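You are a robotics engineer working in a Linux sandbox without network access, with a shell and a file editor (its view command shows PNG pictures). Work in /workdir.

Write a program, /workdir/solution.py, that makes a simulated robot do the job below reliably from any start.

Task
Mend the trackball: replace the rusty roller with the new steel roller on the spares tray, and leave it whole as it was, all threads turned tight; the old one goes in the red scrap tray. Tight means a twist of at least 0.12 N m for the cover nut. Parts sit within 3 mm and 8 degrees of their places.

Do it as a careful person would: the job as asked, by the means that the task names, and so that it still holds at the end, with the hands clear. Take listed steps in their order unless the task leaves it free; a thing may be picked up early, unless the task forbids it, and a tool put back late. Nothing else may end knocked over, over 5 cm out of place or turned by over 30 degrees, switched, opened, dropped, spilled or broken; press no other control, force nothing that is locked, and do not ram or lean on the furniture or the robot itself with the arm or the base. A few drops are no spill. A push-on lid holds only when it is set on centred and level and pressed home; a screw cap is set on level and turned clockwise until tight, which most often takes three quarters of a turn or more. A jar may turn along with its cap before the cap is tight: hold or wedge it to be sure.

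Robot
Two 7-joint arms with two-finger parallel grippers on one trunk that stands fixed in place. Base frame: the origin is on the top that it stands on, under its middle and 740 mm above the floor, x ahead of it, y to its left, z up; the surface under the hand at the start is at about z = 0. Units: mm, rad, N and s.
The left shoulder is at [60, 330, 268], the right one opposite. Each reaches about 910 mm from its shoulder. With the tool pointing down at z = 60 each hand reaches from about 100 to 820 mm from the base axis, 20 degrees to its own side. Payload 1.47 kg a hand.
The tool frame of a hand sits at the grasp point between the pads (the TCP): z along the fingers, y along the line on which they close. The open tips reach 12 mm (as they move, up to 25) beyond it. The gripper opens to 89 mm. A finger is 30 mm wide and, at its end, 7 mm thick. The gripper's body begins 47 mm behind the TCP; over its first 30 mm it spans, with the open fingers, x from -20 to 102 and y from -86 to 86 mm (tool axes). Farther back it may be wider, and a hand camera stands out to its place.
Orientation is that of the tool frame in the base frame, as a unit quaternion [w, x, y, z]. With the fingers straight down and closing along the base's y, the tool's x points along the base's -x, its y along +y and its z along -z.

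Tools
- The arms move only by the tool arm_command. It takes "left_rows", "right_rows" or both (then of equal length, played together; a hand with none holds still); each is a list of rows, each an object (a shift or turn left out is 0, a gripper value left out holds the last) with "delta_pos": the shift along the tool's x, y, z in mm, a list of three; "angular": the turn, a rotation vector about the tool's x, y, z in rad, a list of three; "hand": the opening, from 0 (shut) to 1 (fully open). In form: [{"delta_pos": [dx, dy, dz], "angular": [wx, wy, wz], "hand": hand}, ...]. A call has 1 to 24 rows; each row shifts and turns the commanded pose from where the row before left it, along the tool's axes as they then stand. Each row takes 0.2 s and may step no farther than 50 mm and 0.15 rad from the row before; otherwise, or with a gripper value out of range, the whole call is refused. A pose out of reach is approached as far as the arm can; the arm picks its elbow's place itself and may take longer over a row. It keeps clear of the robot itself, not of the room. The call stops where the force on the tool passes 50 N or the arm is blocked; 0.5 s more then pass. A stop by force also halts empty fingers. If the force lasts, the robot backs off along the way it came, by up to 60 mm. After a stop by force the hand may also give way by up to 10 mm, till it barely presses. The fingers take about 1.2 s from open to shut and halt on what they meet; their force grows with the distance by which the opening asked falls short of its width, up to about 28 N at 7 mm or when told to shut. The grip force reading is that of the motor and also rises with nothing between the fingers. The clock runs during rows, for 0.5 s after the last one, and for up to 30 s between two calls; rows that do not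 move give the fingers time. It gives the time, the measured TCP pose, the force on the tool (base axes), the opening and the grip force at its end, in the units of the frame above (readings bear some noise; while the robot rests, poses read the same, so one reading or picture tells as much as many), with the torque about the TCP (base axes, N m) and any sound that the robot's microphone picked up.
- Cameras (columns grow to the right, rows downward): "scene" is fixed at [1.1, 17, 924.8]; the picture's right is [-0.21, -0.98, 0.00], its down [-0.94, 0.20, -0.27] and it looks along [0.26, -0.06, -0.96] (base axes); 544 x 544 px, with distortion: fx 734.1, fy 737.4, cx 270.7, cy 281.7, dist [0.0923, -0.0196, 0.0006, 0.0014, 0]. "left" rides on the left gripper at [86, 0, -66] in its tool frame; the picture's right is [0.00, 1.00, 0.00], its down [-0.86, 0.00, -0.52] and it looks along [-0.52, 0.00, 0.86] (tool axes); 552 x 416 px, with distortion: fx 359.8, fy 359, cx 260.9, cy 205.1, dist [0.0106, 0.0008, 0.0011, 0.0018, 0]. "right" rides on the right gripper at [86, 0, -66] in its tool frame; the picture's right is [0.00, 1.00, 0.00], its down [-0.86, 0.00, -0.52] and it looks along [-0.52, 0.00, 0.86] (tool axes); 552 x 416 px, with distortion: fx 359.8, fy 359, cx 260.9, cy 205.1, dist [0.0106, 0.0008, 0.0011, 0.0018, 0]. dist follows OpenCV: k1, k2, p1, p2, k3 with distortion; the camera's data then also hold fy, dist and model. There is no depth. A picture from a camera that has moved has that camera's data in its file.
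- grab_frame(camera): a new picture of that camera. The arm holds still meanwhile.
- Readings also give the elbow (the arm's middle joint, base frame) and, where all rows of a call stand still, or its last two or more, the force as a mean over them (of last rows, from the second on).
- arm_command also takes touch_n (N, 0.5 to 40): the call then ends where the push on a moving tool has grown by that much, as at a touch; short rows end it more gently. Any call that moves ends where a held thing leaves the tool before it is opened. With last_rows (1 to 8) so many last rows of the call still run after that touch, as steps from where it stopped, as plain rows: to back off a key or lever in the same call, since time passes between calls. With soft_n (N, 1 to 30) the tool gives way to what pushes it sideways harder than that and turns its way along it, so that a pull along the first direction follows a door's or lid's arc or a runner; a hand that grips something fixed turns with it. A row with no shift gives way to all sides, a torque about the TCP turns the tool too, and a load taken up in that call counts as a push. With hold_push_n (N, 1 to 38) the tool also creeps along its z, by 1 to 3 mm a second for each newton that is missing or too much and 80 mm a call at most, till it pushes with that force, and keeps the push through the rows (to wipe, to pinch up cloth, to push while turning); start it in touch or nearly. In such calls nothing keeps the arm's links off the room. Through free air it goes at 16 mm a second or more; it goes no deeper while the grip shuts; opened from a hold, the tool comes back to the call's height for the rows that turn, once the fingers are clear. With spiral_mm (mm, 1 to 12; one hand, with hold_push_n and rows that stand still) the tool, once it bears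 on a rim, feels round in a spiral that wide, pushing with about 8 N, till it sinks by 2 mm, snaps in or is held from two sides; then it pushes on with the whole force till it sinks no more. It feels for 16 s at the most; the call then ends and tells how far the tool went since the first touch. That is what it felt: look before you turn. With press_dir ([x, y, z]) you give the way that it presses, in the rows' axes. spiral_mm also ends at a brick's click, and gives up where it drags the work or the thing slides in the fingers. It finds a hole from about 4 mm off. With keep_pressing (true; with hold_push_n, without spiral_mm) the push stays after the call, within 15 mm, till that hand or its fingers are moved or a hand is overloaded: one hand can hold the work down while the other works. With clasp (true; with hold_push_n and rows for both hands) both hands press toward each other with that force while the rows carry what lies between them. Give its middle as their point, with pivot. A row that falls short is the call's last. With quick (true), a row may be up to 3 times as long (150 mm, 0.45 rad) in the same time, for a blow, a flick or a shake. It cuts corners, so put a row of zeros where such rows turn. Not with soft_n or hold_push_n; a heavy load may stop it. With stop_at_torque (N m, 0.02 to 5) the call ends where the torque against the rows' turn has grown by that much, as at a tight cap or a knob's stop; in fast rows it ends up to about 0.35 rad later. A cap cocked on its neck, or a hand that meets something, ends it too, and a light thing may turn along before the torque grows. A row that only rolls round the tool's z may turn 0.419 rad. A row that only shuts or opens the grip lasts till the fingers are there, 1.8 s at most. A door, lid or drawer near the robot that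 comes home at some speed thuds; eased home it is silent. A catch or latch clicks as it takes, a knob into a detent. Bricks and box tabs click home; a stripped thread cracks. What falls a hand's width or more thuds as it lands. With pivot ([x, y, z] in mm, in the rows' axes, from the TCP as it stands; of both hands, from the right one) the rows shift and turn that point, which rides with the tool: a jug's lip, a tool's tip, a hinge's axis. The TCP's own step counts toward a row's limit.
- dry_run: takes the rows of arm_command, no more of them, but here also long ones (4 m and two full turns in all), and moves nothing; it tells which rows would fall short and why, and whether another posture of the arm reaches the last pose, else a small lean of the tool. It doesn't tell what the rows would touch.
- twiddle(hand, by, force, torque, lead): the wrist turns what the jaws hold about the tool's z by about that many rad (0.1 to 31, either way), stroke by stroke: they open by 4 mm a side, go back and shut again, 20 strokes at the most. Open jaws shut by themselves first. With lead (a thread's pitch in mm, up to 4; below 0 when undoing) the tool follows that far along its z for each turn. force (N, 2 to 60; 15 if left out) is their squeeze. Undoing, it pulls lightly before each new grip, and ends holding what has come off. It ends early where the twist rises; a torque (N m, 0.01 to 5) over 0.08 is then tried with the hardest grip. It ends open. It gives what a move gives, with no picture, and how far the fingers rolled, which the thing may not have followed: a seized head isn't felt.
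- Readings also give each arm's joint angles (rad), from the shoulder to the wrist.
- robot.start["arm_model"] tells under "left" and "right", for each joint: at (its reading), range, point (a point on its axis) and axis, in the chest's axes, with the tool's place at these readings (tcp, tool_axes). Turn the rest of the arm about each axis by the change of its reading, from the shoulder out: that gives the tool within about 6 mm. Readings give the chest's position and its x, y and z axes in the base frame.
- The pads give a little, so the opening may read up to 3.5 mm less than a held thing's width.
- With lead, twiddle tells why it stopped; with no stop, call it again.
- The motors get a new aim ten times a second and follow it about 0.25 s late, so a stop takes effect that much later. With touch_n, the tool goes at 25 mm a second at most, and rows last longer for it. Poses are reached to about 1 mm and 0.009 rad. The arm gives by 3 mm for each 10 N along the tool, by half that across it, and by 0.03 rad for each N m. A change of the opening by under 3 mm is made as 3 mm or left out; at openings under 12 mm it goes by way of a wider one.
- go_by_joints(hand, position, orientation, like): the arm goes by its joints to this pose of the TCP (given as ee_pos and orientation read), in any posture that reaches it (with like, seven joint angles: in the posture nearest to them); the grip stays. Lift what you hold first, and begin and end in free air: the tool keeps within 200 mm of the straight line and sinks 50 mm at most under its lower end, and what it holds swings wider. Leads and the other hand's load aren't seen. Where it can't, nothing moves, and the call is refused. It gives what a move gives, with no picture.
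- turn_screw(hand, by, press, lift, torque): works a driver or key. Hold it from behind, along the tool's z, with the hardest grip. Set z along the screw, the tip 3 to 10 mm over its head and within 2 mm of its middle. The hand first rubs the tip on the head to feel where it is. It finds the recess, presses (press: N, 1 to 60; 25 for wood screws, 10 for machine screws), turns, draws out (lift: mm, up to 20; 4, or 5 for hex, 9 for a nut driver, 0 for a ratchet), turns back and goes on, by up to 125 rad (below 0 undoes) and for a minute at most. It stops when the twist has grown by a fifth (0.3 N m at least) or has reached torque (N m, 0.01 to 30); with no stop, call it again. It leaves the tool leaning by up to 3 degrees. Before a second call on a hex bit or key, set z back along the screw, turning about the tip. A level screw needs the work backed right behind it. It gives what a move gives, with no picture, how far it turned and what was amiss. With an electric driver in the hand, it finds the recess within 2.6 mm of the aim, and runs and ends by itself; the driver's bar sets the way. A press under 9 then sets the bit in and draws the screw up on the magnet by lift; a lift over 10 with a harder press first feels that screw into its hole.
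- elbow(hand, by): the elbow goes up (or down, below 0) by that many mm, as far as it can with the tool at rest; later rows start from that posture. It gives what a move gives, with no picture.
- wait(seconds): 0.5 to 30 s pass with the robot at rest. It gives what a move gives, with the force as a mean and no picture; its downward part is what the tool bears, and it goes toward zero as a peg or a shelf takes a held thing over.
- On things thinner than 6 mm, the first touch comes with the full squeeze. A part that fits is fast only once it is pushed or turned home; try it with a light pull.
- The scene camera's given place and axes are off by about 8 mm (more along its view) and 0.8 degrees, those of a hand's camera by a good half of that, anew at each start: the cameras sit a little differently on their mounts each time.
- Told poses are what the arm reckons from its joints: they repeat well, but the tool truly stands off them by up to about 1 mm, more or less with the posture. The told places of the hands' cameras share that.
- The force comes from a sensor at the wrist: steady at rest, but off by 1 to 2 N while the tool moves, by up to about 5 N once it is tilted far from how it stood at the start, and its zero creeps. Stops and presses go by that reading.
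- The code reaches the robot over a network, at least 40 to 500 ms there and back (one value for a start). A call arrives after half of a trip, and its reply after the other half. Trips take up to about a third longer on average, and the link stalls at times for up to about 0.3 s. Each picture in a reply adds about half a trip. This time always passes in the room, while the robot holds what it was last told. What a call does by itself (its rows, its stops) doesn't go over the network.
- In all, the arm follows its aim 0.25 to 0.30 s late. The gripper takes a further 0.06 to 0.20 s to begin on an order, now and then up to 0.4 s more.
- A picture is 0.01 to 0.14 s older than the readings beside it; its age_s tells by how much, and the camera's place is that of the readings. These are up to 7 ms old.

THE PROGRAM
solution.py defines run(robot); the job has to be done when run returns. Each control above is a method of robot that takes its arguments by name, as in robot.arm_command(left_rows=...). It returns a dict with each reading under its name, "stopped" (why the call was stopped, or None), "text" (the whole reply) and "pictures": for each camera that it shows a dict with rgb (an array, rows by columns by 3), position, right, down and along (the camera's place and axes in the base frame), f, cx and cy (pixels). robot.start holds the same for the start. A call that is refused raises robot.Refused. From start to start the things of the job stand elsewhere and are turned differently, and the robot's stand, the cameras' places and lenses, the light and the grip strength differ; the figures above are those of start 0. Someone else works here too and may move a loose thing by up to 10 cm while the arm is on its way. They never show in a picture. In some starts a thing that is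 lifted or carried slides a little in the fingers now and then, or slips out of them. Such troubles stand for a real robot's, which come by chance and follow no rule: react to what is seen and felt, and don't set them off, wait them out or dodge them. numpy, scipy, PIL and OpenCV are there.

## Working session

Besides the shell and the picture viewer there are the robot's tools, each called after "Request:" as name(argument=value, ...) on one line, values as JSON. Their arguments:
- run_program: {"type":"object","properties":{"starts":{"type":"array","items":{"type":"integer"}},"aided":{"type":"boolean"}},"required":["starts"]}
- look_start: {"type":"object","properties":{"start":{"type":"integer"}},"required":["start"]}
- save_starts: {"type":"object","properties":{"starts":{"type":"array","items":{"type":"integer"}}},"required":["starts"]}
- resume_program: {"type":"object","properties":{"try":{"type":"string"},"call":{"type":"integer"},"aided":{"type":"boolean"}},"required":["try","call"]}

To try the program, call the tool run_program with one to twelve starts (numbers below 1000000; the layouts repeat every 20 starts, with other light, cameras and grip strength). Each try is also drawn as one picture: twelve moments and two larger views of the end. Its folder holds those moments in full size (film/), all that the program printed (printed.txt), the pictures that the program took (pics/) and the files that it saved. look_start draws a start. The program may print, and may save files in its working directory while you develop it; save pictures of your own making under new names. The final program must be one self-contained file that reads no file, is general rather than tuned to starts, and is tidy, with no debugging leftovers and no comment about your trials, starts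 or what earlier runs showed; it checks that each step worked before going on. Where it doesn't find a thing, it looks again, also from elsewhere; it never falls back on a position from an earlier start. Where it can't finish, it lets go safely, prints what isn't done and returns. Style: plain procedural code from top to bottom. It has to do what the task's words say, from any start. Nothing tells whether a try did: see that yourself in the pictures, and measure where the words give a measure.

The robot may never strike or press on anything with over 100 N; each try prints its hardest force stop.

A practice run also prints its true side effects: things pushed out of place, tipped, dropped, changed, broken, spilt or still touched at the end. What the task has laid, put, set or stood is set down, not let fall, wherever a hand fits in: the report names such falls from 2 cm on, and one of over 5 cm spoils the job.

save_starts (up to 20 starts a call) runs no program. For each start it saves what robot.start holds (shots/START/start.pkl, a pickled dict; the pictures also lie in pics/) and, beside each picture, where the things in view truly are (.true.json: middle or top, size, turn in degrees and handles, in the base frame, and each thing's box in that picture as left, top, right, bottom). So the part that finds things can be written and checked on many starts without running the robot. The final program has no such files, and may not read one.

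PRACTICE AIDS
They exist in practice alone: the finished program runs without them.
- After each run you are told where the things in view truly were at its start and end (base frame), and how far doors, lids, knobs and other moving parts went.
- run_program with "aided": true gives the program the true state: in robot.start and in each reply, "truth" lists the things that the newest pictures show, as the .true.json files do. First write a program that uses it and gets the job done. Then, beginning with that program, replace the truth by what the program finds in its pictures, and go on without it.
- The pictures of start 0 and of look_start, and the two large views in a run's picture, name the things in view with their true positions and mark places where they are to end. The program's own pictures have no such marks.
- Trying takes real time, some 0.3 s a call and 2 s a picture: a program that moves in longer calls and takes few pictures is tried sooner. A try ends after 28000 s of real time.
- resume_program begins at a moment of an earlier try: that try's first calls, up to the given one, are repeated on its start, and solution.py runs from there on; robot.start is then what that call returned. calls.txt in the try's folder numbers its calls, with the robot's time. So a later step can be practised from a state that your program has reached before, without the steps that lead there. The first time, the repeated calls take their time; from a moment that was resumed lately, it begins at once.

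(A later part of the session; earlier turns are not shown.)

```bash
cd /workdir; cat src/f_find.py src/g_handle.py
```

```text
# ---------------------------------------------------------------- finding

def chart(views):
    """Chart the bare mat and the leaflet's lower edge, each spot from its steepest view."""
    steepest, mat = np.zeros((2, *CHART.shape[:2]), np.float32)
    for view in views:
        places, ray = pixels(view, in_camera(view, CHART)), camera(view)[:3] - CHART
        steep = (sample(view.clear, places) > 0.99) * ray[..., 2] / np.linalg.norm(ray, axis=-1)
        mat = np.where(steep > steepest, likeness(sample(view.rgb, places), GREEN), mat)
        steepest = np.maximum(steep, steepest)
    x, y = CHART[..., 0], CHART[..., 1]
    layers = np.float32(np.dstack([mat, (steepest > 0) * (1 - mat)]))
    lines = []
    for slant in np.arange(-0.25, 0.25, 0.01):
        sheared = sample(layers, np.dstack([y - y.min(), x + slant * y]) / CELL)
        border = (sheared[:-3, :, 0] * sheared[3:, :, 1]).sum(1) * (x[:-3, 0] > 250)
        row = border[:-8].argmax()
        middle = y[0, np.convolve(sheared[row + 8, :, 1], np.ones(420 // CELL), 'same').argmax()]
        lines.append((border[row], x[row + 1, 0], slant, middle))
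    job.mat, job.leaflet = np.uint8(mat > 0.4), max(lines)[1:]


def survey(sweep=SWEEPS[0]):
    jaws(89)
    views = []
    for stand in sweep:
        travel([pose(stand), pose(stand[:3], bearing(pose(stand)), -20)])
        views.append(look())
    if sweep is SWEEPS[0]:
        chart(views)
    return views


def viewpoint(target, heading, pitch, away):
    """The hand pose that has a target in the upper middle of the picture, so many mm away."""
    return compose(pose(target[:3], heading, pitch), pose(0.47 * away - 86, 0, 0.883 * away - 66))


def close_views(thing, where, sides=(50, -50)):
    jaws(89)
    target, near = raised(where, thing.top), 170 if thing.half[0] < 40 else 230
    views = []
    for side in sides:
        travel(viewpoint(target, bearing(target) + side * share, pitch, away)
               for away in (near, near + 50, near + 120) for pitch in (0, -15, 15, 30)
               for share in (1, 0.7, 1.3, 0.4))
        views.append(look())
    return views


def rivals(thing):
    """The poses of the other things that look like this one."""
    if thing is NEW and job.seat is not None:
        return [compose(CASE.pose, seat) for seat in job.good_seats]
    return [other.pose for other in THINGS
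            if other is not thing and other.name == thing.name and other.sure]


def odds(thing, poses):
    """A thing is less likely to lie on another one, or where it could not be made out before."""
    doubted = np.any([distance(poses, doubt) < 30 for doubt in thing.doubts], axis=0)
    return np.where(skyline(poses[..., :3], thing) > 0, 0.75, 1) * np.where(doubted, 0.4, 1)


def leeway(thing, shift, deep=False):
    """A spread for settling a thing; where depth can be told, also in height and tilt."""
    turn = np.degrees(shift / thing.half[0]) if thing.period else 0
    return [shift, shift, 4 * deep, turn, 2 * turn * deep, 2 * turn * (deep and thing is COVER)]


def search(thing, views, centre, radius, heights):
    """Likely poses of a thing within a radius of a centre, with their matches, the best first."""
    step = np.clip(thing.half.min() / 3, 4, 8)
    span = step * np.arange(-(radius // step), radius // step + 1)
    spots = grid(centre[0] + span, centre[1] + span, heights)
    places = pixels(views[0], in_camera(views[0], spots + [0, 0, thing.top]))
    spots = spots[(np.abs(places / (276, 208) - 1) < 1.1).all(1) & (bearing(spots) > -45)]
    spots = spots[headroom(np.linspace(spots * [1, 1, 0], camera(views[0])[:3], 16)).min(0) > 0]
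    for rival in rivals(thing):
        spots = spots[distance(spots, rival) > 10]
    yaws = centre[3] + np.arange(0, max(thing.period, 1), np.degrees(step / thing.half[0]))
    poses = spread_out(spots, yaws)
    for shape, keep in ((thing.shape[::5], 3000), (thing.shape, 1000)):
        if len(poses):
            worth = [match(shape, views, poses[i:i + 3000], step / 2) for i in range(0, len(poses), 3000)]
            poses = poses[np.argsort(-np.concatenate(worth) * odds(thing, poses))[:keep]]
    spread = leeway(thing, step / 1.5, len(views) > 1 and thing.handle is not None)
    found = []
    while len(poses) and len(found) < 6:
        found.append(settle(thing.shape, views, poses[0], spread))
        poses = poses[np.linalg.norm(poses[:, :3] - poses[0, :3], axis=1) > 12]
    found = [f for f in found if all(distance(f[0], rival) > 8 for rival in rivals(thing))]
    return sorted(found, key=lambda f: -f[1])


def sight(thing, view):
    """Tell whether a thing, or some of it, shows about where it was, and note exactly where."""
    where, worth = settle(thing.shape, [view], thing.pose, leeway(thing, 2))
    if worth > 0.75 * thing.least:
        note(thing, where)
    return worth > 0.75 * thing.least


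def each_form(thing):
    for option in thing.forms:
        vars(thing).update(option)
        yield option


def examine(thing, guess):
    """Look at a place from two sides; tell whether the thing is there, and note how it lies."""
    try:
        views = close_views(thing, guess)
    except OutOfReach:
        return False
    lifts = np.arange(0, 1 if thing.handle is None else 46, 5)
    found = [(worth, where, option) for option in each_form(thing)
             for where, worth in search(thing, views, guess, 25, thing.rest + lifts)
             if worth > thing.least and abs(where[4]) < 50]
    if not found:
        return False
    _, where, option = max(found, key=lambda f: f[0])
    vars(thing).update(ON_ITS_HEAD if option is STANDING and where[2] < 3.8 else option)
    if thing.period == 180 and thing.pose is not None and abs(wrap(where[3] - thing.pose[3])) > 90:
        where = compose(where, pose(0, 0, 0, 180))
    note(thing, where)
    return True


def guesses(thing, views):
    """The most likely places of a thing in some views of the table."""
    lift = 34 if thing is COVER and CASE.on is COVER else 0
    found = [(worth / thing.least, where) for _ in each_form(thing) for view in views
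             for where, worth in search(thing, [view], pose(MIDDLE), 450, thing.rest + lift)]
    places = []
    for worth, where in sorted(found, key=lambda f: -f[0] * odds(thing, f[1])):
        if worth > 0.6 and all(distance(where, p) > 20 for p in places):
            places.append(where)
    return places[:4]


def find(thing):
    """Look for a thing where it was last seen, and then all over the table."""
    if thing.pose is not None and odds(thing, thing.pose) > 0.5 and examine(thing, thing.pose):
        return
    for sweep in SWEEPS:
        if any(examine(thing, guess) for guess in guesses(thing, survey(sweep))):
            return
    thing.doubts = []
    raise Trouble(f'the {thing.name} is nowhere to be seen')


def calibrate(views, start):
    """Fit the camera's mount and the closed cover's pose to the cover's dots in many views."""
    sightings = []
    for view in views:
        rough = settle(COVER.shape, [view], start, [8, 8, 6, 4, 1, 1])[0]
        where, worth = settle(COVER.shape, [view], rough, [1, 1, 1, 0.5, 0.5, 0.5])
        dots = pixels(view, in_camera(view, placed(where, DOTS)))
        clear = sample(view.clear, dots[None])[0] > 0.99
        if worth > 0.55 and clear.sum() >= 3:
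            sightings.append((view, DOTS[clear], dots[clear]))
    told = job.mount

    def misfit(x):
        job.mount = x[:6]
        dots = [pixels(view, in_camera(view, placed(pose(x[6:]), points))) - seen
                for view, points, seen in sightings]
        return np.hstack([d.ravel() for d in dots] + [x[8], (x[:6] - told) * np.repeat([0.03, 0.3], 3)])

    fit = least_squares(misfit, np.hstack([told, start[:4]]), loss='soft_l1', f_scale=0.5)
    good = len(sightings) >= 4 and np.abs(fit.fun).max() < 3
    job.mount = fit.x[:6] if good else told
    return pose(fit.x[6:8], 0, fit.x[9]) if good else None


# ---------------------------------------------------------------- handling

def approach(thing, plan, opening=None):
    """Hover over one of the goals that plan() gives, until a look bears out where the thing is."""
    for _ in range(3):
        if not thing.sure:
            if job.held:
                raise Trouble(f'the {thing.name} is not where it was')
            find(thing)
        if opening:
            jaws(opening)
        before, goal = thing.pose, travel(plan())
        view = look()
        if job.held:
            refit(view)
        thing.sure = sight(thing, view)
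        if thing.sure and distance(before, thing.pose) < 5:
            return min(plan(), key=lambda other: np.abs(wrap(other - goal)).sum())
    thing.doubts.append(thing.pose)
    raise Trouble(f'the {thing.name} cannot be made out from above')


def sink(goal, beyond=0.0, push=5.0):
    """Go down to a goal, or till something is touched; return the height that is left."""
    near = raised(goal, min(15, max(0, hand()[2] - goal[2])))
    if not move(near, 6, touch_n=6):
        move(near)
        move(raised(goal, -beyond), 1 if job.held else 3, touch_n=push)
    if job.held and gap() < job.held.widths[0]:
        raise Trouble(f'the {job.held.name} slipped out')
    return hand()[2] - goal[2]


def lengthwise(thing, goal):
    """Whether the jaws would close on a roller's ends."""
    return thing in (OLD, NEW) and abs(wrap(goal[3] - thing.pose[3], 180)) > 45


def crowded(goal, thing):
    """Whether the hand would meet anything but this thing at a goal."""
    points = placed(goal, hand_points())
    cluttered = (on_chart(job.mat, points[None])[0] < 0.5) & (distance(points, goal) > 40)
    return (points[:, 2] + 0.5 < 1.1 * np.maximum(skyline(points, thing), 16 * cluttered)).any()


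def grips(thing):
    """Hand poses that grip a thing, those that are clear, upright and by its middle first."""
    def grip_at(along, turn, pitch, offset=10):
        middle = placed(thing.pose, np.array([[along, 0, thing.handle]]))[0]
        return compose(pose(middle, thing.pose[3] + turn, pitch), pose(-offset * np.sign(pitch), 0, 21))

    def cost(goal):
        wound = abs(wrap(goal[3] - bearing(goal)))
        offset = distance(goal, thing.pose) > 3 or lengthwise(thing, goal)
        strained = wrist_room(goal) < 12 or wound > 145
        no_way_back = thing is COVER and not fits(compose(CASE.pose, compose(invert(COVER.pose), goal)))
        return crowded(goal, thing), no_way_back, round(abs(goal[4])) + 12 * strained, offset, wound > 120

    turns = (90, -90) if thing is COVER else (0, 180) if thing.period else range(0, 360, 30)
    handles = odd = [(0, turn) for turn in turns]
    if thing in (OLD, NEW):
        high = -19 * np.copysign(1, thing.pose[4])
        odd = [(high, 0), (high, 180), (-high, 0), (-high, 180), (0, 90), (0, -90)]
        handles = odd if abs(thing.pose[4]) > 8 or thing.misses % 3 == 2 else handles + odd
    goals = [grip_at(*handle, pitch) for pitch in (0, -15, -25, 15, -35, 25, -45, 35)
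             for handle in (odd if pitch else handles)]
    righting = [grip_at(0, turn, 25, 6) for turn in turns if thing.fallen and not (thing.period and turn)]
    return [goal for goal in sorted(righting, key=cost) if not crowded(goal, thing)] + sorted(goals, key=cost)


def pinch_flange(goal):
    """Shift the grip along a roller till it is on a flange, from which the fingers part cleanly."""
    for shift in (1, -1, 1.6, -1.6, 0.5, -0.5, 2.4, -2.4, 0):
        if SHAFT < gap() < OLD.widths[1]:
            return
        jaws(28)
        move(compose(goal, pose(shift)), 1, touch_n=6)
        jaws(0)


def grip(thing):
    """Find a thing and shut the jaws on it."""
    goal = approach(thing, lambda: grips(thing), thing.opening)
    extra = 33 * lengthwise(thing, goal)
    if extra:
        jaws(thing.opening + extra)
    if sink(goal) < 5.5:
        jaws(0)
        if thing is OLD and not extra:
            pinch_flange(goal)
        if thing.widths[0] < gap() - extra < thing.widths[1]:
            return
    thing.sure, thing.misses = False, thing.misses + 1
    raise Trouble(f'the grip on the {thing.name} missed')


def take(thing):
    grip(thing)
    if not thing.period:
        thing.pose = pose(thing.pose[:3], hand()[3])
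    job.held, job.grasp = thing, compose(invert(hand()), thing.pose)
    if distance(job.grasp, np.zeros(2)) < 30 and abs(hand()[4]) < 5:
        job.grasp[1] = 0
    for other in THINGS:
        if thing in (other, other.on):
            other.on = None


def refit(view):
    """Note how the load sits in the hand, for it may have slid."""
    thing = job.held
    spread = {COVER.name: [0.3, 2, 1, 0.5, 0.3, 3], BALL.name: [2, 0.3, 0.5],
              NUTS[0].name: [1.5, 0.3, 0.5]}.get(thing.name, [2, 0.3, 0.5, 0.5, 3])
    where, worth = settle(thing.shape, [view], compose(hand(), job.grasp), spread, masked=False)
    if worth > 0.6 * thing.least:
        job.grasp = compose(invert(hand()), where)


def shed():
    """Let go of a roller's shaft; a finger may jam between the flanges, so feel if it has come along."""
    for _ in range(12):
        here = hand()
        jaws(28)
        move(raised(here, 15), 8)
        jaws(0)
        if gap() < job.held.widths[0]:
            return
        sink(here, 0, 2)


def let_go():
    """Open the jaws a little and rise clear."""
    if job.held:
        job.held.pose = compose(hand(), job.grasp)
        if gap() < SHAFT:
            shed()
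        job.held = None
    if job.now['right_finger_force'] > 4:
        jaws(max(gap() + 7, 23) if gap() < 25 else gap() + 14)
    move(hovering(hand()), 15)


def is_down(top):
    """Press lightly on a place with shut jaws, and tell whether something's top is at that height."""
    jaws(0)
    left = sink(raised(top, TIP), 4, 4)
    move(hovering(hand()), 15)
    return abs(left) < 2.3


def holding(targets):
    """The hand poses that bring the load to these poses."""
    return [compose(target, invert(job.grasp)) for target in targets]


def on_chart(layer, points):
    return sample(np.float32(layer), (points[..., 1::-1] - CHART[0, 0, 1::-1]) / CELL)


def free_spots(thing, near):
    """Poses on the bare mat for a thing: those with room around them and near a pose first."""
    bare = job.mat * (skyline(CHART, margin=2) == 0) * (headroom(CHART) > 6)
    if thing in NUTS and CASE.on is COVER:
        for kept in free_spots(COVER, COVER.pose)[:1]:
            bare *= (np.abs((CHART - kept[:3]) @ axes(kept))[..., :2] > COVER.half + 4).any(-1)
    room = CELL * cv2.distanceTransform(np.uint8(np.pad(bare, 1)), cv2.DIST_L2, 5)[1:-1, 1:-1]
    least = 7 if thing is COVER else 18
    spots = CHART[::5, ::5][room[::5, ::5] > thing.half[1] + least]
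    spots = spots[(distance(spots, SHOULDER) > 240) & (distance(spots, SHOULDER) < 700)]
    turns = np.arange(-90, 91, 15 if thing is COVER else 45)
    poses = spread_out(spots + [0, 0, thing.rest], near[3] + turns)
    if not len(poses):
        return poses
    spare = on_chart(room, placed(poses, thing.underside)).min(1) - least
    cost = (distance(poses, near) + 0.7 * np.abs(poses[:, 3] - near[3]) + 8 * np.maximum(0, 12 - spare)
            + 2 * np.maximum(0, 220 - distance(poses, np.zeros(2))))
    return poses[spare > 0][np.argsort(cost[spare > 0])]


def set_downs(thing):
    """Hand poses that set the load on the mat; a fallen nut is turned toward standing if it can be."""
    near = pose(MIDDLE + [70, 0], 0, 40) if thing.fallen else compose(hand(), job.grasp)
    spots = free_spots(thing, near)[:600]
    level = holding(spots)
    righted = [raised(goal, 1 - placed(goal, hand_points())[:, 2].min())
               for goal in holding(spots + pose(0, 0, 0, 0, -75)) if thing.fallen]
    for goal in righted + level:
        lean = np.abs(goal[4:])
        if lean[0] < 5 or (lean < [55, 20]).all() and not crowded(goal, thing):
            yield goal
    yield from (goal for goal in level if abs(goal[4]) < 55)


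def put_aside():
    """Set the load down on the bare mat."""
    thing = job.held
    for _ in range(4):
        goal = travel(set_downs(thing))
        if sink(goal, 6, 2) < 5:
            let_go()
            thing.pose, thing.sure = pose(thing.pose[:2], thing.rest, thing.pose[3]), not thing.fallen
            return
        blocked = compose(goal, job.grasp)
        job.mat[distance(CHART, blocked) < thing.half[1] + 10] = 0
    raise Trouble(f'there is no room to put the {thing.name} down')


def take_square(thing):
    """Take a thing upright and by its middle, if need be by way of a better spot on the mat."""
    for _ in range(5):
        take(thing)
        if (distance(job.grasp, np.zeros(2)) < 5 and np.abs(job.grasp[4:]).max() < 8
                and abs(hand()[4]) < 5 and not lengthwise(thing, hand()) and not thing.fallen):
            return
        put_aside()
    raise Trouble(f'the {thing.name} cannot be gripped squarely')


def seat(goal, slack):
    """Lower the load till it rests at most slack above a goal, feeling about if it is held up."""
    for shift in ((0, 0), (0, 0), (0.9, 0), (-0.9, 0), (0, 1.2), (0, -1.2), (1.8, 0), (-1.8, 0)):
        left = sink(compose(goal, pose(shift)), 4, 2)
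        if left < slack:
            return
        if left > 16:
            break
        move(raised(hand(), 3))
    raise Trouble(f'the {job.held.name} does not go into its place')


def lies_at(thing, where, shift, tilt=6):
    return (thing.sure and np.linalg.norm(thing.pose[:3] - where[:3]) < shift
            and (not thing.period or np.abs([wrap(thing.pose[3] - where[3], 180), *thing.pose[4:]]).max() < tilt))


def bring(thing, base, places, slack, done):
    """Move a thing to one of some places on another thing, and see that it lies there."""
    if not base.sure:
        find(base)
    if not thing.sure:
        find(thing)
    if not done():
        take_square(thing)
        goal = approach(base, lambda: holding(compose(base.pose, place) for place in places))
        seat(goal, slack if gap() > SHAFT else 4)
        let_go()
        thing.pose = compose(goal, job.grasp)
        thing.sure = examine(thing, thing.pose)
        if not done():
            base.sure = False
            raise Trouble(f'the {thing.name} does not lie as it should')
    thing.on = base
```

```bash
cd /workdir; cat src/h_task.py; cat dev/trace.py; cat dev/drill.py
```

```text
# ---------------------------------------------------------------- the nuts

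def twist(degrees, per_row, **options):
    """Turn the hand anticlockwise about its axis, following the thread; tell whether it stopped."""
    count = int(np.ceil(abs(degrees) / per_row))
    row = dict(angular=[0, 0, -np.radians(degrees) / count],
               delta_pos=[0, 0, -THREAD_PITCH * degrees / 360 / count])
    return play([row] * count, **options)


def stroke_at(stud):
    """The first heading and the length of the longest anticlockwise stroke over a stud."""
    headings = bearing(stud) + np.arange(-145, 146, 5)
    free = headings[fits(grid(*stud[:2], 66, headings, 0, 0)) & fits(grid(*stud[:2], 105, headings, 0, 0))]
    run = max(np.split(free, np.flatnonzero(np.diff(free) > 6) + 1), key=len)
    stroke = min(270, (len(run) - 1) // 9 * 45)
    return (run.mean() - stroke / 2, stroke) if stroke > 0 else (0, 0)


def over_stud(nut, end):
    """The hand pose on a nut at the start (0) or the end (1) of an anticlockwise stroke."""
    stud = compose(CASE.pose, nut.stud)
    first, stroke = stroke_at(stud)
    if stroke < 90:
        raise Trouble('there is no room to turn the nut')
    return pose(stud[:2], stud[2] + nut.handle + 21 + THREAD_PITCH * nut.undone / 360, first + end * stroke)


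def pinch(nut, goal):
    """Shut the jaws on a nut that is on its stud."""
    if sink(goal) < 3.5:
        jaws(0)
        if nut.widths[0] < gap() < nut.widths[1]:
            return
    nut.sure = COVER.sure = False
    raise Trouble('the grip on the nut missed')


def threaded():
    """Pull lightly at the nut in the hand and tell whether its thread holds it."""
    here = hand()
    held = move(raised(here, 6), 1, touch_n=3) and gap() > NUTS[0].widths[0]
    if held:
        move(here)
    return held


def on_stud(nut):
    """Tell whether a nut is on its stud, after a new look if that is in doubt."""
    if not nut.sure:
        find(nut)
    stud = compose(CASE.pose, nut.stud)
    return distance(nut.pose, stud) < 3 and nut.pose[2] < stud[2] + 8


def take_nut_off(nut):
    make_room()
    if not on_stud(nut):
        if skyline(nut.pose[:3], nut) > 0:
            take(nut)
            put_aside()
        return
    goal = approach(COVER, lambda: [over_stud(nut, 0)], nut.opening)
    stroke = stroke_at(goal)[1]
    for _ in range(10 * 360 // stroke):
        pinch(nut, goal)
        twist(stroke, 23)
        if not threaded():
            job.held, job.grasp, nut.on = nut, pose(0, 0, -nut.handle - 21), None
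            put_aside()
            return
        nut.undone += stroke
        goal = raised(goal, THREAD_PITCH * stroke / 360)
        jaws(27)
        twist(-stroke, 23)
    raise Trouble('the nut does not come off')


def start_nut(nut):
    """Set a nut on its stud and give it its first turn."""
    take_square(nut)
    approach(COVER, lambda: [over_stud(nut, 1)])
    stud = compose(CASE.pose, nut.stud)
    goal = pose(stud[:3], hand()[3])
    goal[:3] += [0, 0, 5.6] - axes(goal) @ job.grasp[:3]
    seat(goal, 2.5)
    play([{}] * 4, hold_push_n=3)
    turned = min(180, stroke_at(stud)[1])
    twist(-turned, 15, hold_push_n=3, pivot=(FLIP * job.grasp[:3]).tolist())
    if not threaded():
        raise Trouble('the nut did not catch its thread')
    nut.undone = min(nut.undone, 5 * 360) - turned
    let_go()
    nut.pose, nut.on = raised(stud, 5), CASE


def torque():
    return job.now['right_wrist_torque'][2]


def firm_up(idle):
    """Turn the gripped nut on in small steps; return the twist that it was twice seen to bear."""
    felt = [0, 0]
    while len(felt) < 22 and sorted(felt)[-2] < 1.8 * TIGHT:
        twist(-3.5, 4)
        felt.append(torque() - idle)
    return sorted(felt)[-2]


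def tighten(nut):
    """Run a nut down its stud, stroke by stroke, and make it tight."""
    goal = approach(COVER, lambda: [over_stud(nut, 1)], nut.opening)
    stroke = stroke_at(goal)[1]
    snug = False
    for _ in range(12 * 360 // stroke):
        idle = torque()
        pinch(nut, goal)
        before = hand()[3]
        if snug and firm_up(idle) > 1.25 * TIGHT:
            return let_go()
        if snug:
            snug = False
        elif nut.undone > stroke + 90:
            twist(-stroke, 23)
        else:
            snug = twist(-stroke, 7, stop_at_torque=TIGHT)
        turned = before - hand()[3]
        goal = raised(goal, -THREAD_PITCH * min(turned, nut.undone) / 360)
        nut.undone = max(0, nut.undone - turned)
        jaws(27)
        twist(turned, 23)
    raise Trouble('the nut does not get tight')


def put_nut_on(nut):
    make_room()
    if not on_stud(nut):
        start_nut(nut)
    tighten(nut)
    nut.pose = compose(CASE.pose, nut.stud)
    if not is_down(pose(nut.pose[:2], nut.pose[2] + nut.top, hand()[3])):
        take_nut_off(nut)
        raise Trouble('the nut got tight before it was down on the cover')


# ---------------------------------------------------------------- the job

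def get_bearings():
    """Find the closed trackball, set the camera's mount right by it, and find the rest."""
    CASE.on = COVER
    for sweep in SWEEPS:
        views = survey(sweep)
        for guess in guesses(COVER, views)[:2]:
            where = calibrate(views + close_views(COVER, guess, (110, 35, -35, -110)), guess)
            if where is None:
                continue
            for part, place in ((CASE, pose(0)), (COVER, pose(0)), (BALL, BALL_SEAT), *zip(NUTS, STUDS)):
                part.pose, part.sure, part.on = compose(where, place), True, CASE
            CASE.on, COVER.on = COVER, None
            if sweep is SWEEPS[0]:
                chart(views)
            for other in (TRAY, NEW):
                if not any(examine(other, guess) for guess in guesses(other, views)):
                    find(other)
            return
    raise Trouble('the trackball is nowhere to be seen')


def shift_trackball(shift):
    """Ease the covered trackball off the mat by its collar and set it down a little way off."""
    grip(COVER)
    before = hand()
    after = before + pose(shift)
    play(rows_along([before, raised(before, 5), raised(after, 5), after], 2), touch_n=25)
    moved = pose(hand()[:2] - before[:2])
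    if gap() > COVER.widths[0]:
        note(COVER, COVER.pose + moved)
    let_go()
    find(COVER)


def make_room():
    """If the hand cannot turn over both nuts, shift the trackball by the least that lets it."""
    def roomy(shift, spare, stroke):
        studs = [compose(CASE.pose + pose(shift), stud) for stud in STUDS]
        return all(wrist_room(pose(stud[:2], 66)) > spare and stroke_at(stud)[1] >= stroke for stud in studs)

    if not COVER.sure:
        find(COVER)
    jaws(NUTS[0].opening)
    if roomy([0, 0], 4, 90):
        return
    own = np.abs((CHART - CASE.pose[:3]) @ axes(CASE.pose))[..., :2] < CASE.half + 22
    bare = (job.mat | own.all(-1)) * (headroom(CHART) > 10)
    shifts = grid(np.arange(-150, 151, 6), np.arange(-150, 151, 6))
    for shift in shifts[np.argsort(np.hypot(*shifts.T))]:
        swept = placed(np.linspace(CASE.pose, CASE.pose + pose(shift), 8), CASE.underside)
        if on_chart(bare, swept).min() > 0.5 and roomy(shift, 12, 135):
            job.home = CASE.pose if job.home is None else job.home
            return shift_trackball(shift)
    raise Trouble('the nuts cannot be brought within reach')


def put_trackball_back():
    if job.home is not None and distance(job.home, CASE.pose) > 6:
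        shift_trackball(job.home[:2] - CASE.pose[:2])
        if distance(job.home, CASE.pose) > 6:
            raise Trouble('the trackball is not back in its place')


def take_cover_off():
    survey()
    if not COVER.sure:
        find(COVER)
    if CASE.on is COVER or COVER.pose[2] > COVER.rest + 4:
        take(COVER)
        put_aside()
        COVER.sure = examine(COVER, COVER.pose)
    views = close_views(CASE, CASE.pose)
    fitted = [(*settle(open_case(side), views, CASE.pose, leeway(CASE, 2)), side) for side in (1, -1)]
    where, worth, job.side = max(fitted, key=lambda f: f[1])
    CASE.shape, CASE.sure = open_case(job.side), False
    if worth < CASE.least:
        find(CASE)
        raise Trouble('the open case is not where it was')
    note(CASE, where)


def take_ball_out():
    places = [pose(0, 0, 70, yaw) for yaw in range(0, 360, 45)]
    bring(BALL, COVER, places, 4, lambda: lies_at(BALL, compose(COVER.pose, places[0]), 8))


def find_rusty_roller():
    if not CASE.sure:
        find(CASE)
    views = close_views(CASE, raised(CASE.pose, -20))
    CASE.sure = sight(CASE, views[0])
    seats = [compose(pose(0, 0, 0, 90 - 90 * job.side), place) for place in SEATS]
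    rust = [settle(OLD.shape, views, compose(CASE.pose, place), leeway(OLD, 1)) for place in seats]
    worst = int(np.argmax([worth for _, worth in rust]))
    if not CASE.sure or rust[worst][1] < OLD.least:
        raise Trouble('no rusty roller is to be seen in the case')
    job.seat, job.good_seats = seats.pop(worst), seats
    OLD.pose, OLD.sure, OLD.on = rust[worst][0], True, CASE


def scrap_old_roller():
    def scrapped():
        within = np.abs(compose(invert(TRAY.pose), OLD.pose)[:3])
        return OLD.sure and (within < [*TRAY.half - 8, 18]).all()

    places = [pose(x, 0, 12.4, yaw) for x in (0, 15, -15) for yaw in range(0, 360, 30)]
    bring(OLD, TRAY, places, 5, scrapped)


def fit_new_roller():
    def seated():
        if not lies_at(NEW, compose(CASE.pose, job.seat), 8, 18):
            return False
        across = [job.seat + pose(0, 0, 5 + TIP, turn) for turn in (90, -90)]
        goal = approach(CASE, lambda: [compose(CASE.pose, place) for place in across], 1)
        NEW.sure = is_down(raised(goal, -TIP))
        return NEW.sure

    bring(NEW, CASE, [job.seat + pose(0, 0, 0, turn) for turn in (0, 180)], 10.5, seated)
    NEW.pose = compose(CASE.pose, job.seat)


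def put_ball_in():
    places = [BALL_SEAT + pose(0, 0, 0, yaw) for yaw in range(0, 360, 45)]
    bring(BALL, CASE, places, 4, lambda: lies_at(BALL, compose(CASE.pose, BALL_SEAT), 3))


def put_cover_on():
    if not COVER.sure:
        find(COVER)
    if not lies_at(COVER, CASE.pose, 2.5, 1.5):
        if COVER.pose[2] > COVER.rest + 4:
            take(COVER)
            put_aside()
        find(CASE)
        take_square(COVER)
        travel(holding([CASE.pose]))
        refit(look())
        seat(holding([CASE.pose])[0], 2.5)
        let_go()
        COVER.sure = examine(COVER, CASE.pose)
        if not lies_at(COVER, CASE.pose, 2.5, 1.5):
            raise Trouble('the cover does not lie as it should')
    CASE.on = COVER


def empty_hand():
    """Set down what is still held, note what is lost, and rise clear."""
    if job.held and gap() > job.held.widths[0]:
        put_aside()
    elif job.held:
        job.held.pose = pose(hand()[:2], job.held.rest, job.held.pose[3])
        job.held.sure, job.held = False, None
    let_go()


def attempt(step, *arguments):
    for _ in range(TRIES):
        try:
            empty_hand()
            step(*arguments)
            return True
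        except (Trouble, job.robot.Refused) as trouble:
            print(f'{step.__name__}: {trouble}')
    return False


def run(robot):
    job.robot, job.now = robot, robot.start
    job.mount = job.held = job.seat = job.home = None
    job.leaflet = 340, 0, -70
    for thing in THINGS:
        thing.pose, thing.on, thing.sure, thing.misses, thing.doubts = None, None, False, 0, []
    for nut, stud in zip(NUTS, STUDS):
        nut.stud, nut.undone = stud, 0
    plan = [(park_arms,), (get_bearings,), *((take_nut_off, nut) for nut in NUTS), (take_cover_off,),
            (take_ball_out,), (find_rusty_roller,), (scrap_old_roller,), (fit_new_roller,),
            (put_ball_in,), (put_cover_on,), *((put_nut_on, nut) for nut in NUTS), (put_trackball_back,)]
    while plan and attempt(*plan[0]):
        plan.pop(0)
    if not attempt(empty_hand):
        move(pose(hand()[:2], 0, hand()[3:]), 3, touch_n=3)
        job.held = None
        let_go()
    move(raised(hand(), 30))
    if plan:
        print('Not done:', ', '.join(step[0].__name__.replace('_', ' ') for step in plan))
    else:
        print('The trackball is mended.')


# ================================================================ development trace
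import pickle, time, traceback
np.set_printoptions(precision=1, suppress=True, linewidth=220)
META = []; DEPTH = [0]; TRUTH = [None]
TNAME = {'case': 'trackball case', 'cover': 'trackball cover', 'nut': 'cover nut'}
TZ = {'case': 22, 'cover': 46, 'scrap tray': 12}
def log(*a):
    with open('log.txt', 'a') as f: print('%6.1f' % job.now['time_s'], '  ' * DEPTH[0], *a, file=f)
def terr(thing, where=None):
    where = thing.pose if where is None else where
    T = [t for t in TRUTH[0] or [] if t['name'] == TNAME.get(thing.name, thing.name) and 'centre' in t]
    if not T or where is None: return ''
    c = placed(where, np.array([[0, 0, TZ.get(thing.name, 0)]]))[0]
    t = min(T, key=lambda t: np.linalg.norm(c - t['centre']))
    return 'ERR %s yaw %.1f tilt %s' % (c - t['centre'], wrap(where[3] - t['yaw'], 180) if thing.period else 0, t.get('tilt'))
class Spy:
    def __init__(self, robot): self.r = robot; self.n = 0; self.start = robot.start; self.Refused = robot.Refused
    def __getattr__(self, name):
        f = getattr(self.r, name)
        def call(**kw):
            r = f(**kw); self.n += 1
            if name == 'grab_frame':
                TRUTH[0] = r.get('truth')
                META.append(dict(call=self.n, hand=hand(), gap=gap(), truth=TRUTH[0], mount=job.mount, pic={k: v for k, v in r['pictures']['right'].items() if k != 'rgb'}))
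                cv2.imwrite('v%03d.png' % (len(META) - 1), r['pictures']['right']['rgb'][..., ::-1])
            elif name == 'dry_run':
                if 'short' in r['text']: log('dry:', np.array(job.now['right_joint angles'][:3]), r['text'][28:200].replace('\n', ' '))
            else:
                job.now = r
                heard = [l for l in r['text'].split('\n') if 'sound' in l or 'heard' in l or 'thud' in l]
                if (r['stopped'] and not any(k in kw for k in ('touch_n', 'stop_at_torque'))) or heard or 'short' in r['text'] or (r['stopped'] and 'grew' not in r['stopped'] and 'changed by as much' not in r['stopped']):
                    log('CALL', self.n, r['stopped'], heard, 'short' in r['text'], hand(), r['right_wrist_force'], gap())
            return r
        return call
def short(x):
    if isinstance(x, SimpleNamespace): return getattr(x, 'name', 'view')
    if isinstance(x, np.ndarray): return str(x) if x.size < 8 else 'array'
    if isinstance(x, (float, np.floating)): return '%.2f' % x
    if isinstance(x, (int, bool, np.bool_, str)) or x is None: return str(x)
    return '.'
def traced(name, enter=False, after=None):
    f = globals()[name]
    def g(*a, **k):
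        if enter: log('>', name, *map(short, a), '(call %d)' % job.robot.n, np.array(job.now['right_joint angles'][:3])); DEPTH[0] += 1
        try: r = f(*a, **k)
        except Trouble as e:
            if enter: log('!!', name, e)
            raise
        finally:
            if enter: DEPTH[0] -= 1
        if after: log(name, *after(r, *a))
        return r
    g.__name__ = name; globals()[name] = g
WORTH = []
_settle = settle
def settle(*a, **k):
    r = _settle(*a, **k); WORTH.append(r); return r
for n in 'get_bearings take_nut_off take_cover_off take_ball_out find_rusty_roller scrap_old_roller fit_new_roller put_ball_in put_cover_on put_nut_on put_trackball_back shift_trackball shed is_down tighten start_nut find put_aside'.split(): traced(n, True)
traced('sight', after=lambda r, t, v: (t.name, 'v%d' % (len(META) - 1), r, '%.2f' % WORTH[-1][1], WORTH[-1][0], terr(t, WORTH[-1][0])))
traced('examine', after=lambda r, t, g: (t.name, 'v%d' % (len(META) - 1), r, g[:3], '->', t.pose, 'fallen' * t.fallen, terr(t), BEST[-len(t.forms):]))
BEST = [None]
_search = search
def search(*a):
    r = _search(*a); BEST.append(' '.join('%.2f' % w for p, w in r[:2])); return r
traced('refit', after=lambda r, v: (job.held.name, 'v%d' % (len(META) - 1), '%.2f' % WORTH[-1][1], job.grasp, terr(job.held, compose(hand(), job.grasp))))
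traced('sink', after=lambda r, g, *a: ('left %.1f' % r, 'xy', hand()[:2] - g[:2], g, job.now['right_wrist_force']))
traced('take', after=lambda r, t: (t.name, 'gap', gap(), 'force', job.now['right_finger_force'], job.grasp))
traced('pinch_flange', after=lambda r, g: (gap(), compose(invert(g), hand())[:3]))
_gbj = go_by_joints
def go_by_joints(*a):
    j = np.array(job.now['right_joint angles']); h = hand(); _gbj(*a); log('BY JOINTS', j, h, '->', np.array(job.now['right_joint angles']))
traced('threaded', after=lambda r: (r, gap(), hand()[:3]))
traced('firm_up', after=lambda r, idle: ('%.3f' % r, job.now['right_finger_force'], idle, hand()[3]))
traced('calibrate', after=lambda r, *a: (r, terr(COVER, r), job.mount))
traced('chart', after=lambda r, *a: (np.array(job.leaflet) * [1, 100, 1],))
_twist = twist
def twist(d, p, **k):
    r = _twist(d, p, **k)
    if k: log('twist', round(d), r, hand(), job.now['right_wrist_force'], job.now['right_wrist_torque'], [round(n.undone) for n in NUTS])
    return r
_run = run
def run(robot):
    job.now = robot.start; t0 = time.process_time()
    try: _run(Spy(robot))
    except Exception as e:
        log(traceback.format_exc()); print('CRASH', repr(e))
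    log('END cpu %.0f' % (time.process_time() - t0), 'calls', job.robot.n, 'pics', len(META))
    pickle.dump(META, open('meta.pkl', 'wb'))


# ================================================================ drills
RNG = np.random.default_rng(int(time.time()))
def drop_nut(nut, k):
    take_square(nut)
    goal = travel(holding(free_spots(nut, pose(MIDDLE + [70, 0], 0, 40))[:600]))
    move(pose(goal[:2], 95, goal[3], [-20, -45][k]))
    jaws(30)
    log('DROPPED', k)
    job.held, nut.sure, nut.pose = None, False, pose(goal[:2], 6)
def repark(nut):
    take_square(nut); put_aside()
_tco = take_cover_off
DONE = set()
def take_cover_off():
    if 'nut' not in DONE:
        DONE.add('nut')
        for k in range(2):
            if not (attempt(drop_nut, NUTS[1], k) and attempt(repark, NUTS[1])): log('DRILL FAILED'); break
    _tco()
```

```bash
cd /workdir/runs; for d in 028_*; do echo "== $d  joints:$(grep -c 'BY JOINTS' $d/log.txt) $(grep END $d/log.txt) troubles:$(grep -c '!!' $d/log.txt)"; grep -E "pinch_flange|firm_up|> shed|CALL" $d/log.txt | cut -c1-150; done
```

```text
== 028_start20  joints:4 1175.7  END cpu 42 calls 629 pics 53 troubles:0
 558.8    pinch_flange 15.5 [ 0.2 -0.1  0.8]
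 658.1    > shed (call 348) [ 0.7 -0.1  0.1]
 984.4      firm_up 0.220 22.8 -0.01 148.09350649387818
1157.5      firm_up 0.230 22.9 0.0 159.15471129009222
== 028_start23  joints:3 1013.3  END cpu 42 calls 618 pics 53 troubles:0
 446.0    pinch_flange 15.5 [-0.3 -0.  -0.4]
 537.1    > shed (call 321) [0.7 0.  0.1]
 825.6      firm_up 0.200 21.0 0.0 103.64686910424913
 998.4      firm_up 0.220 21.2 0.0 153.8732224234875
== 028_start24  joints:2  869.0  END cpu 42 calls 579 pics 52 troubles:0
 402.1    pinch_flange 15.8 [0.5 0.4 0.6]
 456.4    > shed (call 304) [ 0.7 -0.1  0.5]
 699.4      firm_up 0.220 27.7 0.0 193.7806516716094
 855.4      firm_up 0.220 28.5 0.01 174.38410505241322
== 028_start25  joints:3 1139.2  END cpu 43 calls 634 pics 53 troubles:0
   3.3  CALL 2 stopped (left hand): the arm was blocked (forearm on something outside); the commanded pose is now the measured one [] False [ 393.3 -2
 534.6    pinch_flange 10.1 [ 0.2 -0.3 -0.1]
 548.0    > shed (call 304) [ 1.3  0.5 -0.4]
 646.1    > shed (call 355) [ 0.6 -0.   0. ]
 952.7      firm_up 0.330 27.7 0.0 125.74251438371554
1122.6      firm_up 0.230 27.6 0.0 169.55937014153434
== 028_start29  joints:3 1115.7  END cpu 43 calls 601 pics 53 troubles:0
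 505.9    pinch_flange 15.7 [0.8 0.1 0. ]
 600.6    > shed (call 324) [ 1.4 -0.2 -0.3]
 905.5      firm_up 0.230 27.7 0.0 194.136154061532
1098.5      firm_up 0.260 27.8 0.01 169.44501998865482
== 028_start30  joints:4 1104.6  END cpu 42 calls 598 pics 52 troubles:0
 505.0    pinch_flange 15.6 [0.4 0.2 0.5]
 579.5    > shed (call 311) [0.2 0.1 0.6]
 894.1      firm_up 0.250 24.4 0.02 151.7612276939523
1086.0      firm_up 0.230 25.0 0.01 144.47121997369663
== 028_start32  joints:2 1000.3  END cpu 42 calls 651 pics 52 troubles:0
 485.6    pinch_flange 15.6 [-0.1 -0.1 -0.2]
 540.6    > shed (call 344) [1.  0.2 0.2]
 819.9      firm_up 0.200 22.7 0.0 88.29963752130404
 984.8      firm_up 0.210 23.3 -0.01 134.86602164617983
== 028_start33  joints:2 1003.3  END cpu 41 calls 657 pics 53 troubles:0
 412.0    CALL 296 None [] True [127.9 134.1 126.7 109.2  -9.9   0.1] [-0.3, 0.3, 0.1] 88.8
 447.6    pinch_flange 15.6 [-0.9  0.6  0. ]
 828.7      firm_up 0.220 28.3 0.0 129.32940171417223
 989.2      firm_up 0.220 28.1 0.02 170.13011658873356
== 028_start34  joints:2 1273.9  END cpu 46 calls 679 pics 58 troubles:0
 612.3    pinch_flange 15.5 [0.6 0.4 0. ]
1005.1      firm_up 0.240 28.3 -0.02 145.4495368827621
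1221.7      firm_up 0.250 27.5 -0.01 62.67446236489782
== 028_start35  joints:2 1093.5  END cpu 46 calls 652 pics 59 troubles:0
 488.9    pinch_flange 15.7 [ 0.3  0.5 -0.1]
 594.1    > shed (call 344) [ 0.7 -0.2  0.2]
 878.8      firm_up 0.220 27.8 0.0 149.39925256594478
1052.0      firm_up 0.240 28.1 -0.01 153.65012137145607
== 028_start36  joints:2 1009.6  END cpu 43 calls 611 pics 52 troubles:0
 468.0    pinch_flange 15.6 [ 0.2  0.3 -0.2]
 541.6    > shed (call 330) [ 0.8 -0.  -0.1]
 826.5      firm_up 0.220 27.9 0.0 123.69349754377302
 994.5      firm_up 0.240 27.8 0.01 171.62451581448977
== 028_start39  joints:3  957.6  END cpu 43 calls 598 pics 53 troubles:0
 433.3    pinch_flange 15.6 [-0.9 -0.2 -0.3]
 781.3      firm_up 0.240 27.7 0.01 135.6948269979073
 943.2      firm_up 0.250 27.8 0.02 180.68719186896095
```

```bash
cd /workdir/runs; head -12 028_start25/log.txt | cut -c1-330; head -5 028_start25/calls.txt | cut -c1-400; ls 028_start25 028_start25/film | head -100 | grep -v '^v'; grep -l "left hand" */log.txt; cat 028_start25/printed.txt
```

```text
   3.3  CALL 2 stopped (left hand): the arm was blocked (forearm on something outside); the commanded pose is now the measured one [] False [ 393.3 -243.4  332.3  180.1   -0.     0.1] [-0.3, 0.0, 0.1] 88.8
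   3.3  BY JOINTS [ 1.3 -0.7 -0.7  2.1 -0.4  1.5 -2.4] [ 393.3 -243.4  332.5  180.1    0.     0. ] -> [ 1.3 -0.7 -0.7  2.1 -0.4  1.5 -2.4]
   7.1  BY JOINTS [ 1.3 -0.7 -0.7  2.1 -0.4  1.5 -2.4] [ 393.3 -243.4  332.3  180.1   -0.     0.1] -> [ 0.7 -0.4 -0.   2.  -0.   1.6  0. ]
   8.2  > get_bearings (call 4) [ 0.7 -0.4 -0. ]
  18.6    chart [466.   2. -82.]
  42.4    calibrate [313.7 -99.    0.   55.6   0.    0. ] ERR [-0.3 -0.  -0. ] yaw -0.4 tilt 0 [  5.8 -43.  -98.6  -0.2   0.5  -0.5]
  42.4    chart [464.   2. -92.]
  59.1    examine scrap tray v8 True [372.9  94.9   0. ] -> [373.   94.6  -0.   73.6  -0.   -0. ]  ERR [ 0.   0.6 -0. ] yaw 0.6 tilt 0 ['0.79 0.79']
  79.1    examine steel roller v10 True [ 341.8 -306.8    8. ] -> [ 341.3 -307.3   14.8   40.1   19.4   -0. ]  ERR [-0.7 -0.3 -0.2] yaw 1.1 tilt 43 ['0.46 0.45']
  83.0  > take_nut_off nut (call 42) [ 0.6 -0.5 -0.5]
  88.9    sight cover v11 True 0.67 [313.8 -99.   -0.   55.7  -0.   -0. ] ERR [-0.2  0.  -0. ] yaw -0.3 tilt 0
  94.3    sink left -0.5 xy [-0.7 -0.4] [ 275.5 -155.1   66.3  -95.9    0.     0. ] [-0.3, 0.0, 0.3]
1 0.9 s arm_command
2 3.3 s go_by_joints
3 7.1 s go_by_joints
4 8.2 s arm_command
5 9.2 s arm_command
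028_start25:
calls.txt
film
film.png
log.txt
meta.pkl
pics
printed.txt
solution.py

028_start25/film:
00_0s.png
01_38s.png
02_91s.png
03_137s.png
04_195s.png
05_275s.png
06_386s.png
07_541s.png
08_746s.png
09_874s.png
10_1024s.png
11_1139s.png
028_start25/log.txt
The trackball is mended.
```

```bash
cd /workdir/runs; grep -h "left hand" */log.txt | cut -c1-250; grep -H "BY JOINTS" 028_*/log.txt | cut -c1-220
```

```text
   3.3  CALL 2 stopped (left hand): the arm was blocked (forearm on something outside); the commanded pose is now the measured one [] False [ 393.3 -243.4  332.3  180.1   -0.     0.1] [-0.3, 0.0, 0.1] 88.8
028_start20/log.txt:   3.9  BY JOINTS [ 1.3 -0.8 -0.7  2.3 -0.5  1.5 -2.4] [ 380.7 -262.8  296.8  180.1    0.1    0. ] -> [ 1.3 -0.8 -0.7  2.3 -0.5  1.5 -2.4]
028_start20/log.txt:   7.8  BY JOINTS [ 1.3 -0.8 -0.7  2.3 -0.5  1.5 -2.4] [ 380.7 -262.9  296.8  180.1    0.1    0. ] -> [ 0.7 -0.4 -0.   2.  -0.   1.6  0. ]
028_start20/log.txt: 237.3    BY JOINTS [ 1.1 -0.5 -0.3  2.  -0.1  1.6  0.1] [ 318.7 -109.2  379.8   40.3    0.1   -0.2] -> [ 0.7 -0.4  0.   2.  -0.   1.6  0. ]
028_start20/log.txt: 509.7    BY JOINTS [ 2.7  0.7 -2.4  2.   0.5  1.7 -0.5] [ 319.4 -109.6  381.    39.6   -0.3    0. ] -> [ 0.7 -0.5  0.   2.   0.   1.6  0. ]
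028_start23/log.txt:   2.7  BY JOINTS [ 1.4 -0.5 -0.9  2.2 -0.4  1.3 -2.4] [ 420.3 -194.3  276.8  179.7   -0.1   -0.1] -> [ 1.4 -0.5 -0.9  2.2 -0.4  1.3 -2.4]
028_start23/log.txt:   6.3  BY JOINTS [ 1.4 -0.5 -0.9  2.2 -0.4  1.3 -2.4] [ 420.5 -194.   276.9  179.8   -0.1   -0.1] -> [ 0.7 -0.4 -0.   2.  -0.   1.6  0. ]
028_start23/log.txt: 881.0      BY JOINTS [ 0.  -0.5  0.5  2.   0.2  1.6 -0.3] [ 319.9 -109.4  380.6   39.9   -0.3    0.1] -> [ 0.7 -0.5  0.   2.   0.   1.6  0. ]
028_start24/log.txt:   2.5  BY JOINTS [ 1.1 -0.4 -0.4  2.  -0.1  1.5 -2.4] [ 372.5 -120.5  350.6  180.     0.     0. ] -> [ 1.1 -0.4 -0.4  2.  -0.1  1.5 -2.4]
028_start24/log.txt:   6.0  BY JOINTS [ 1.1 -0.4 -0.4  2.  -0.1  1.5 -2.4] [ 372.4 -120.3  350.6  180.     0.     0. ] -> [ 0.7 -0.4  0.   2.   0.   1.6  0. ]
028_start25/log.txt:   3.3  BY JOINTS [ 1.3 -0.7 -0.7  2.1 -0.4  1.5 -2.4] [ 393.3 -243.4  332.5  180.1    0.     0. ] -> [ 1.3 -0.7 -0.7  2.1 -0.4  1.5 -2.4]
028_start25/log.txt:   7.1  BY JOINTS [ 1.3 -0.7 -0.7  2.1 -0.4  1.5 -2.4] [ 393.3 -243.4  332.3  180.1   -0.     0.1] -> [ 0.7 -0.4 -0.   2.  -0.   1.6  0. ]
028_start25/log.txt: 221.2    BY JOINTS [ 1.1 -0.5 -0.3  2.  -0.1  1.6  0.1] [ 319.9 -110.1  380.1   39.7   -0.2    0.3] -> [ 0.7 -0.4  0.   2.   0.   1.6  0. ]
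028_start29/log.txt:   3.6  BY JOINTS [ 1.3 -0.7 -0.7  2.1 -0.4  1.5 -2.4] [ 398.2 -235.2  334.9  180.1    0.     0. ] -> [ 1.3 -0.7 -0.7  2.1 -0.4  1.5 -2.4]
028_start29/log.txt:   7.5  BY JOINTS [ 1.3 -0.7 -0.7  2.1 -0.4  1.5 -2.4] [ 398.2 -235.3  334.8  180.1   -0.     0.1] -> [ 0.7 -0.4 -0.   2.  -0.   1.6  0. ]
028_start29/log.txt: 230.9    BY JOINTS [ 1.5 -0.5 -0.5  2.  -0.3  1.6  0.3] [ 320.5 -109.7  380.1   40.    -0.2   -0.1] -> [ 0.7 -0.4  0.   2.   0.   1.6  0. ]
028_start30/log.txt:   3.5  BY JOINTS [ 1.3 -0.5 -0.8  2.1 -0.4  1.4 -2.5] [ 417.8 -198.9  319.2  180.     0.     0. ] -> [ 1.3 -0.5 -0.8  2.1 -0.4  1.4 -2.5]
028_start30/log.txt:   7.5  BY JOINTS [ 1.3 -0.5 -0.8  2.1 -0.4  1.4 -2.5] [ 417.8 -198.8  319.1  180.     0.     0.1] -> [ 0.7 -0.4 -0.   2.  -0.   1.6  0. ]
028_start30/log.txt: 418.8    BY JOINTS [ 2.6  0.8 -2.4  2.   0.5  1.7 -0.6] [ 320.9 -110.6  379.6   39.8   -0.1    0.1] -> [ 0.7 -0.4  0.   2.   0.   1.6  0. ]
028_start30/log.txt: 729.1      BY JOINTS [-0.2 -0.6  0.6  2.   0.3  1.6 -0.3] [ 319.6 -109.9  380.5   39.8   -0.1   -0.1] -> [ 0.7 -0.4  0.   2.   0.   1.6  0. ]
028_start32/log.txt:   2.5  BY JOINTS [ 0.7  0.1  0.1  1.8 -0.   1.3 -2.3] [389.8  37.  281.9 180.    0.    0. ] -> [ 0.7  0.1  0.1  1.8 -0.   1.3 -2.3]
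028_start32/log.txt:   6.0  BY JOINTS [ 0.7  0.1  0.1  1.8 -0.   1.3 -2.3] [389.8  37.  282.  180.    0.    0. ] -> [ 0.7 -0.4  0.   2.   0.   1.6  0. ]
028_start33/log.txt:   2.6  BY JOINTS [-0.8 -0.7  0.5  2.3  0.3  1.4  2.7] [ 368.5 -387.   304.7 -180.     0.     0. ] -> [-0.8 -0.7  0.5  2.3  0.3  1.4  2.7]
028_start33/log.txt:   6.5  BY JOINTS [-0.8 -0.7  0.5  2.3  0.3  1.4  2.7] [ 368.5 -386.7  304.7 -180.     0.     0. ] -> [ 0.7 -0.4  0.   2.   0.   1.6 -0. ]
028_start34/log.txt:   3.8  BY JOINTS [-1.2 -0.3  0.8  2.2  0.2  1.2  2.6] [ 436.6 -468.8  247.  -180.    -0.1    0. ] -> [-1.2 -0.3  0.8  2.2  0.2  1.2  2.6]
028_start34/log.txt:   7.8  BY JOINTS [-1.2 -0.3  0.8  2.2  0.2  1.2  2.6] [ 436.6 -468.9  247.1 -180.    -0.1    0. ] -> [ 0.7 -0.4  0.   2.  -0.   1.6  0. ]
028_start35/log.txt:   3.4  BY JOINTS [ 1.3 -0.5 -1.   2.2 -0.5  1.3 -2.6] [ 457.  -289.9  260.7  180.2   -0.     0.1] -> [ 1.3 -0.5 -1.   2.2 -0.5  1.3 -2.6]
028_start35/log.txt:   7.3  BY JOINTS [ 1.3 -0.5 -1.   2.2 -0.5  1.3 -2.6] [ 457.  -289.4  260.6  180.2   -0.     0.1] -> [ 0.7 -0.4 -0.   2.  -0.   1.6  0. ]
028_start36/log.txt:   3.3  BY JOINTS [ 1.3 -0.8 -0.7  2.2 -0.5  1.6 -2.4] [ 378.8 -265.6  334.5  180.1   -0.     0.1] -> [ 1.3 -0.8 -0.7  2.2 -0.5  1.6 -2.4]
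028_start36/log.txt:   7.0  BY JOINTS [ 1.3 -0.8 -0.7  2.2 -0.5  1.6 -2.4] [ 378.9 -265.5  334.3  180.1   -0.     0.1] -> [ 0.7 -0.4 -0.   2.  -0.   1.6  0. ]
028_start39/log.txt:   2.8  BY JOINTS [ 1.2 -0.8 -0.9  2.3 -0.6  1.4 -2.6] [ 410.3 -341.9  251.2  180.     0.     0. ] -> [ 1.2 -0.8 -0.9  2.3 -0.6  1.4 -2.6]
028_start39/log.txt:   6.6  BY JOINTS [ 1.2 -0.8 -0.9  2.3 -0.6  1.4 -2.6] [ 410.3 -341.5  251.2  180.1    0.     0. ] -> [ 0.7 -0.4 -0.   2.  -0.   1.6  0. ]
028_start39/log.txt: 495.1    BY JOINTS [ 1.1 -0.5 -0.3  2.  -0.1  1.6  0.2] [ 320.1 -108.2  379.4   40.     0.     0. ] -> [ 0.7 -0.4  0.   2.   0.   1.6  0. ]
```

```bash
cd /workdir/runs; python -c "
from PIL import Image
a=[Image.open('028_start25/film/'+n) for n in ['00_0s.png','01_38s.png','11_1139s.png']]
w=sum(i.width for i in a);h=a[0].height
o=Image.new('RGB',(w,h));x=0
for i in a:o.paste(i,(x,0));x+=i.width
o.save('/tmp/a.png');print(o.size)"; ls -d *start25 *start5; ls /workdir/shots; grep -l "forearm\|blocked" */log.txt
```

```text
(1920, 400)
015_start5
017_start25
018_start25
021_start5
023_start5
026_start5
028_start25
0
1
10
11
12
13
14
15
16
17
18
19
2
3
4
5
6
7
8
9
023_start10/log.txt
023_start4/log.txt
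028_start25/log.txt
```

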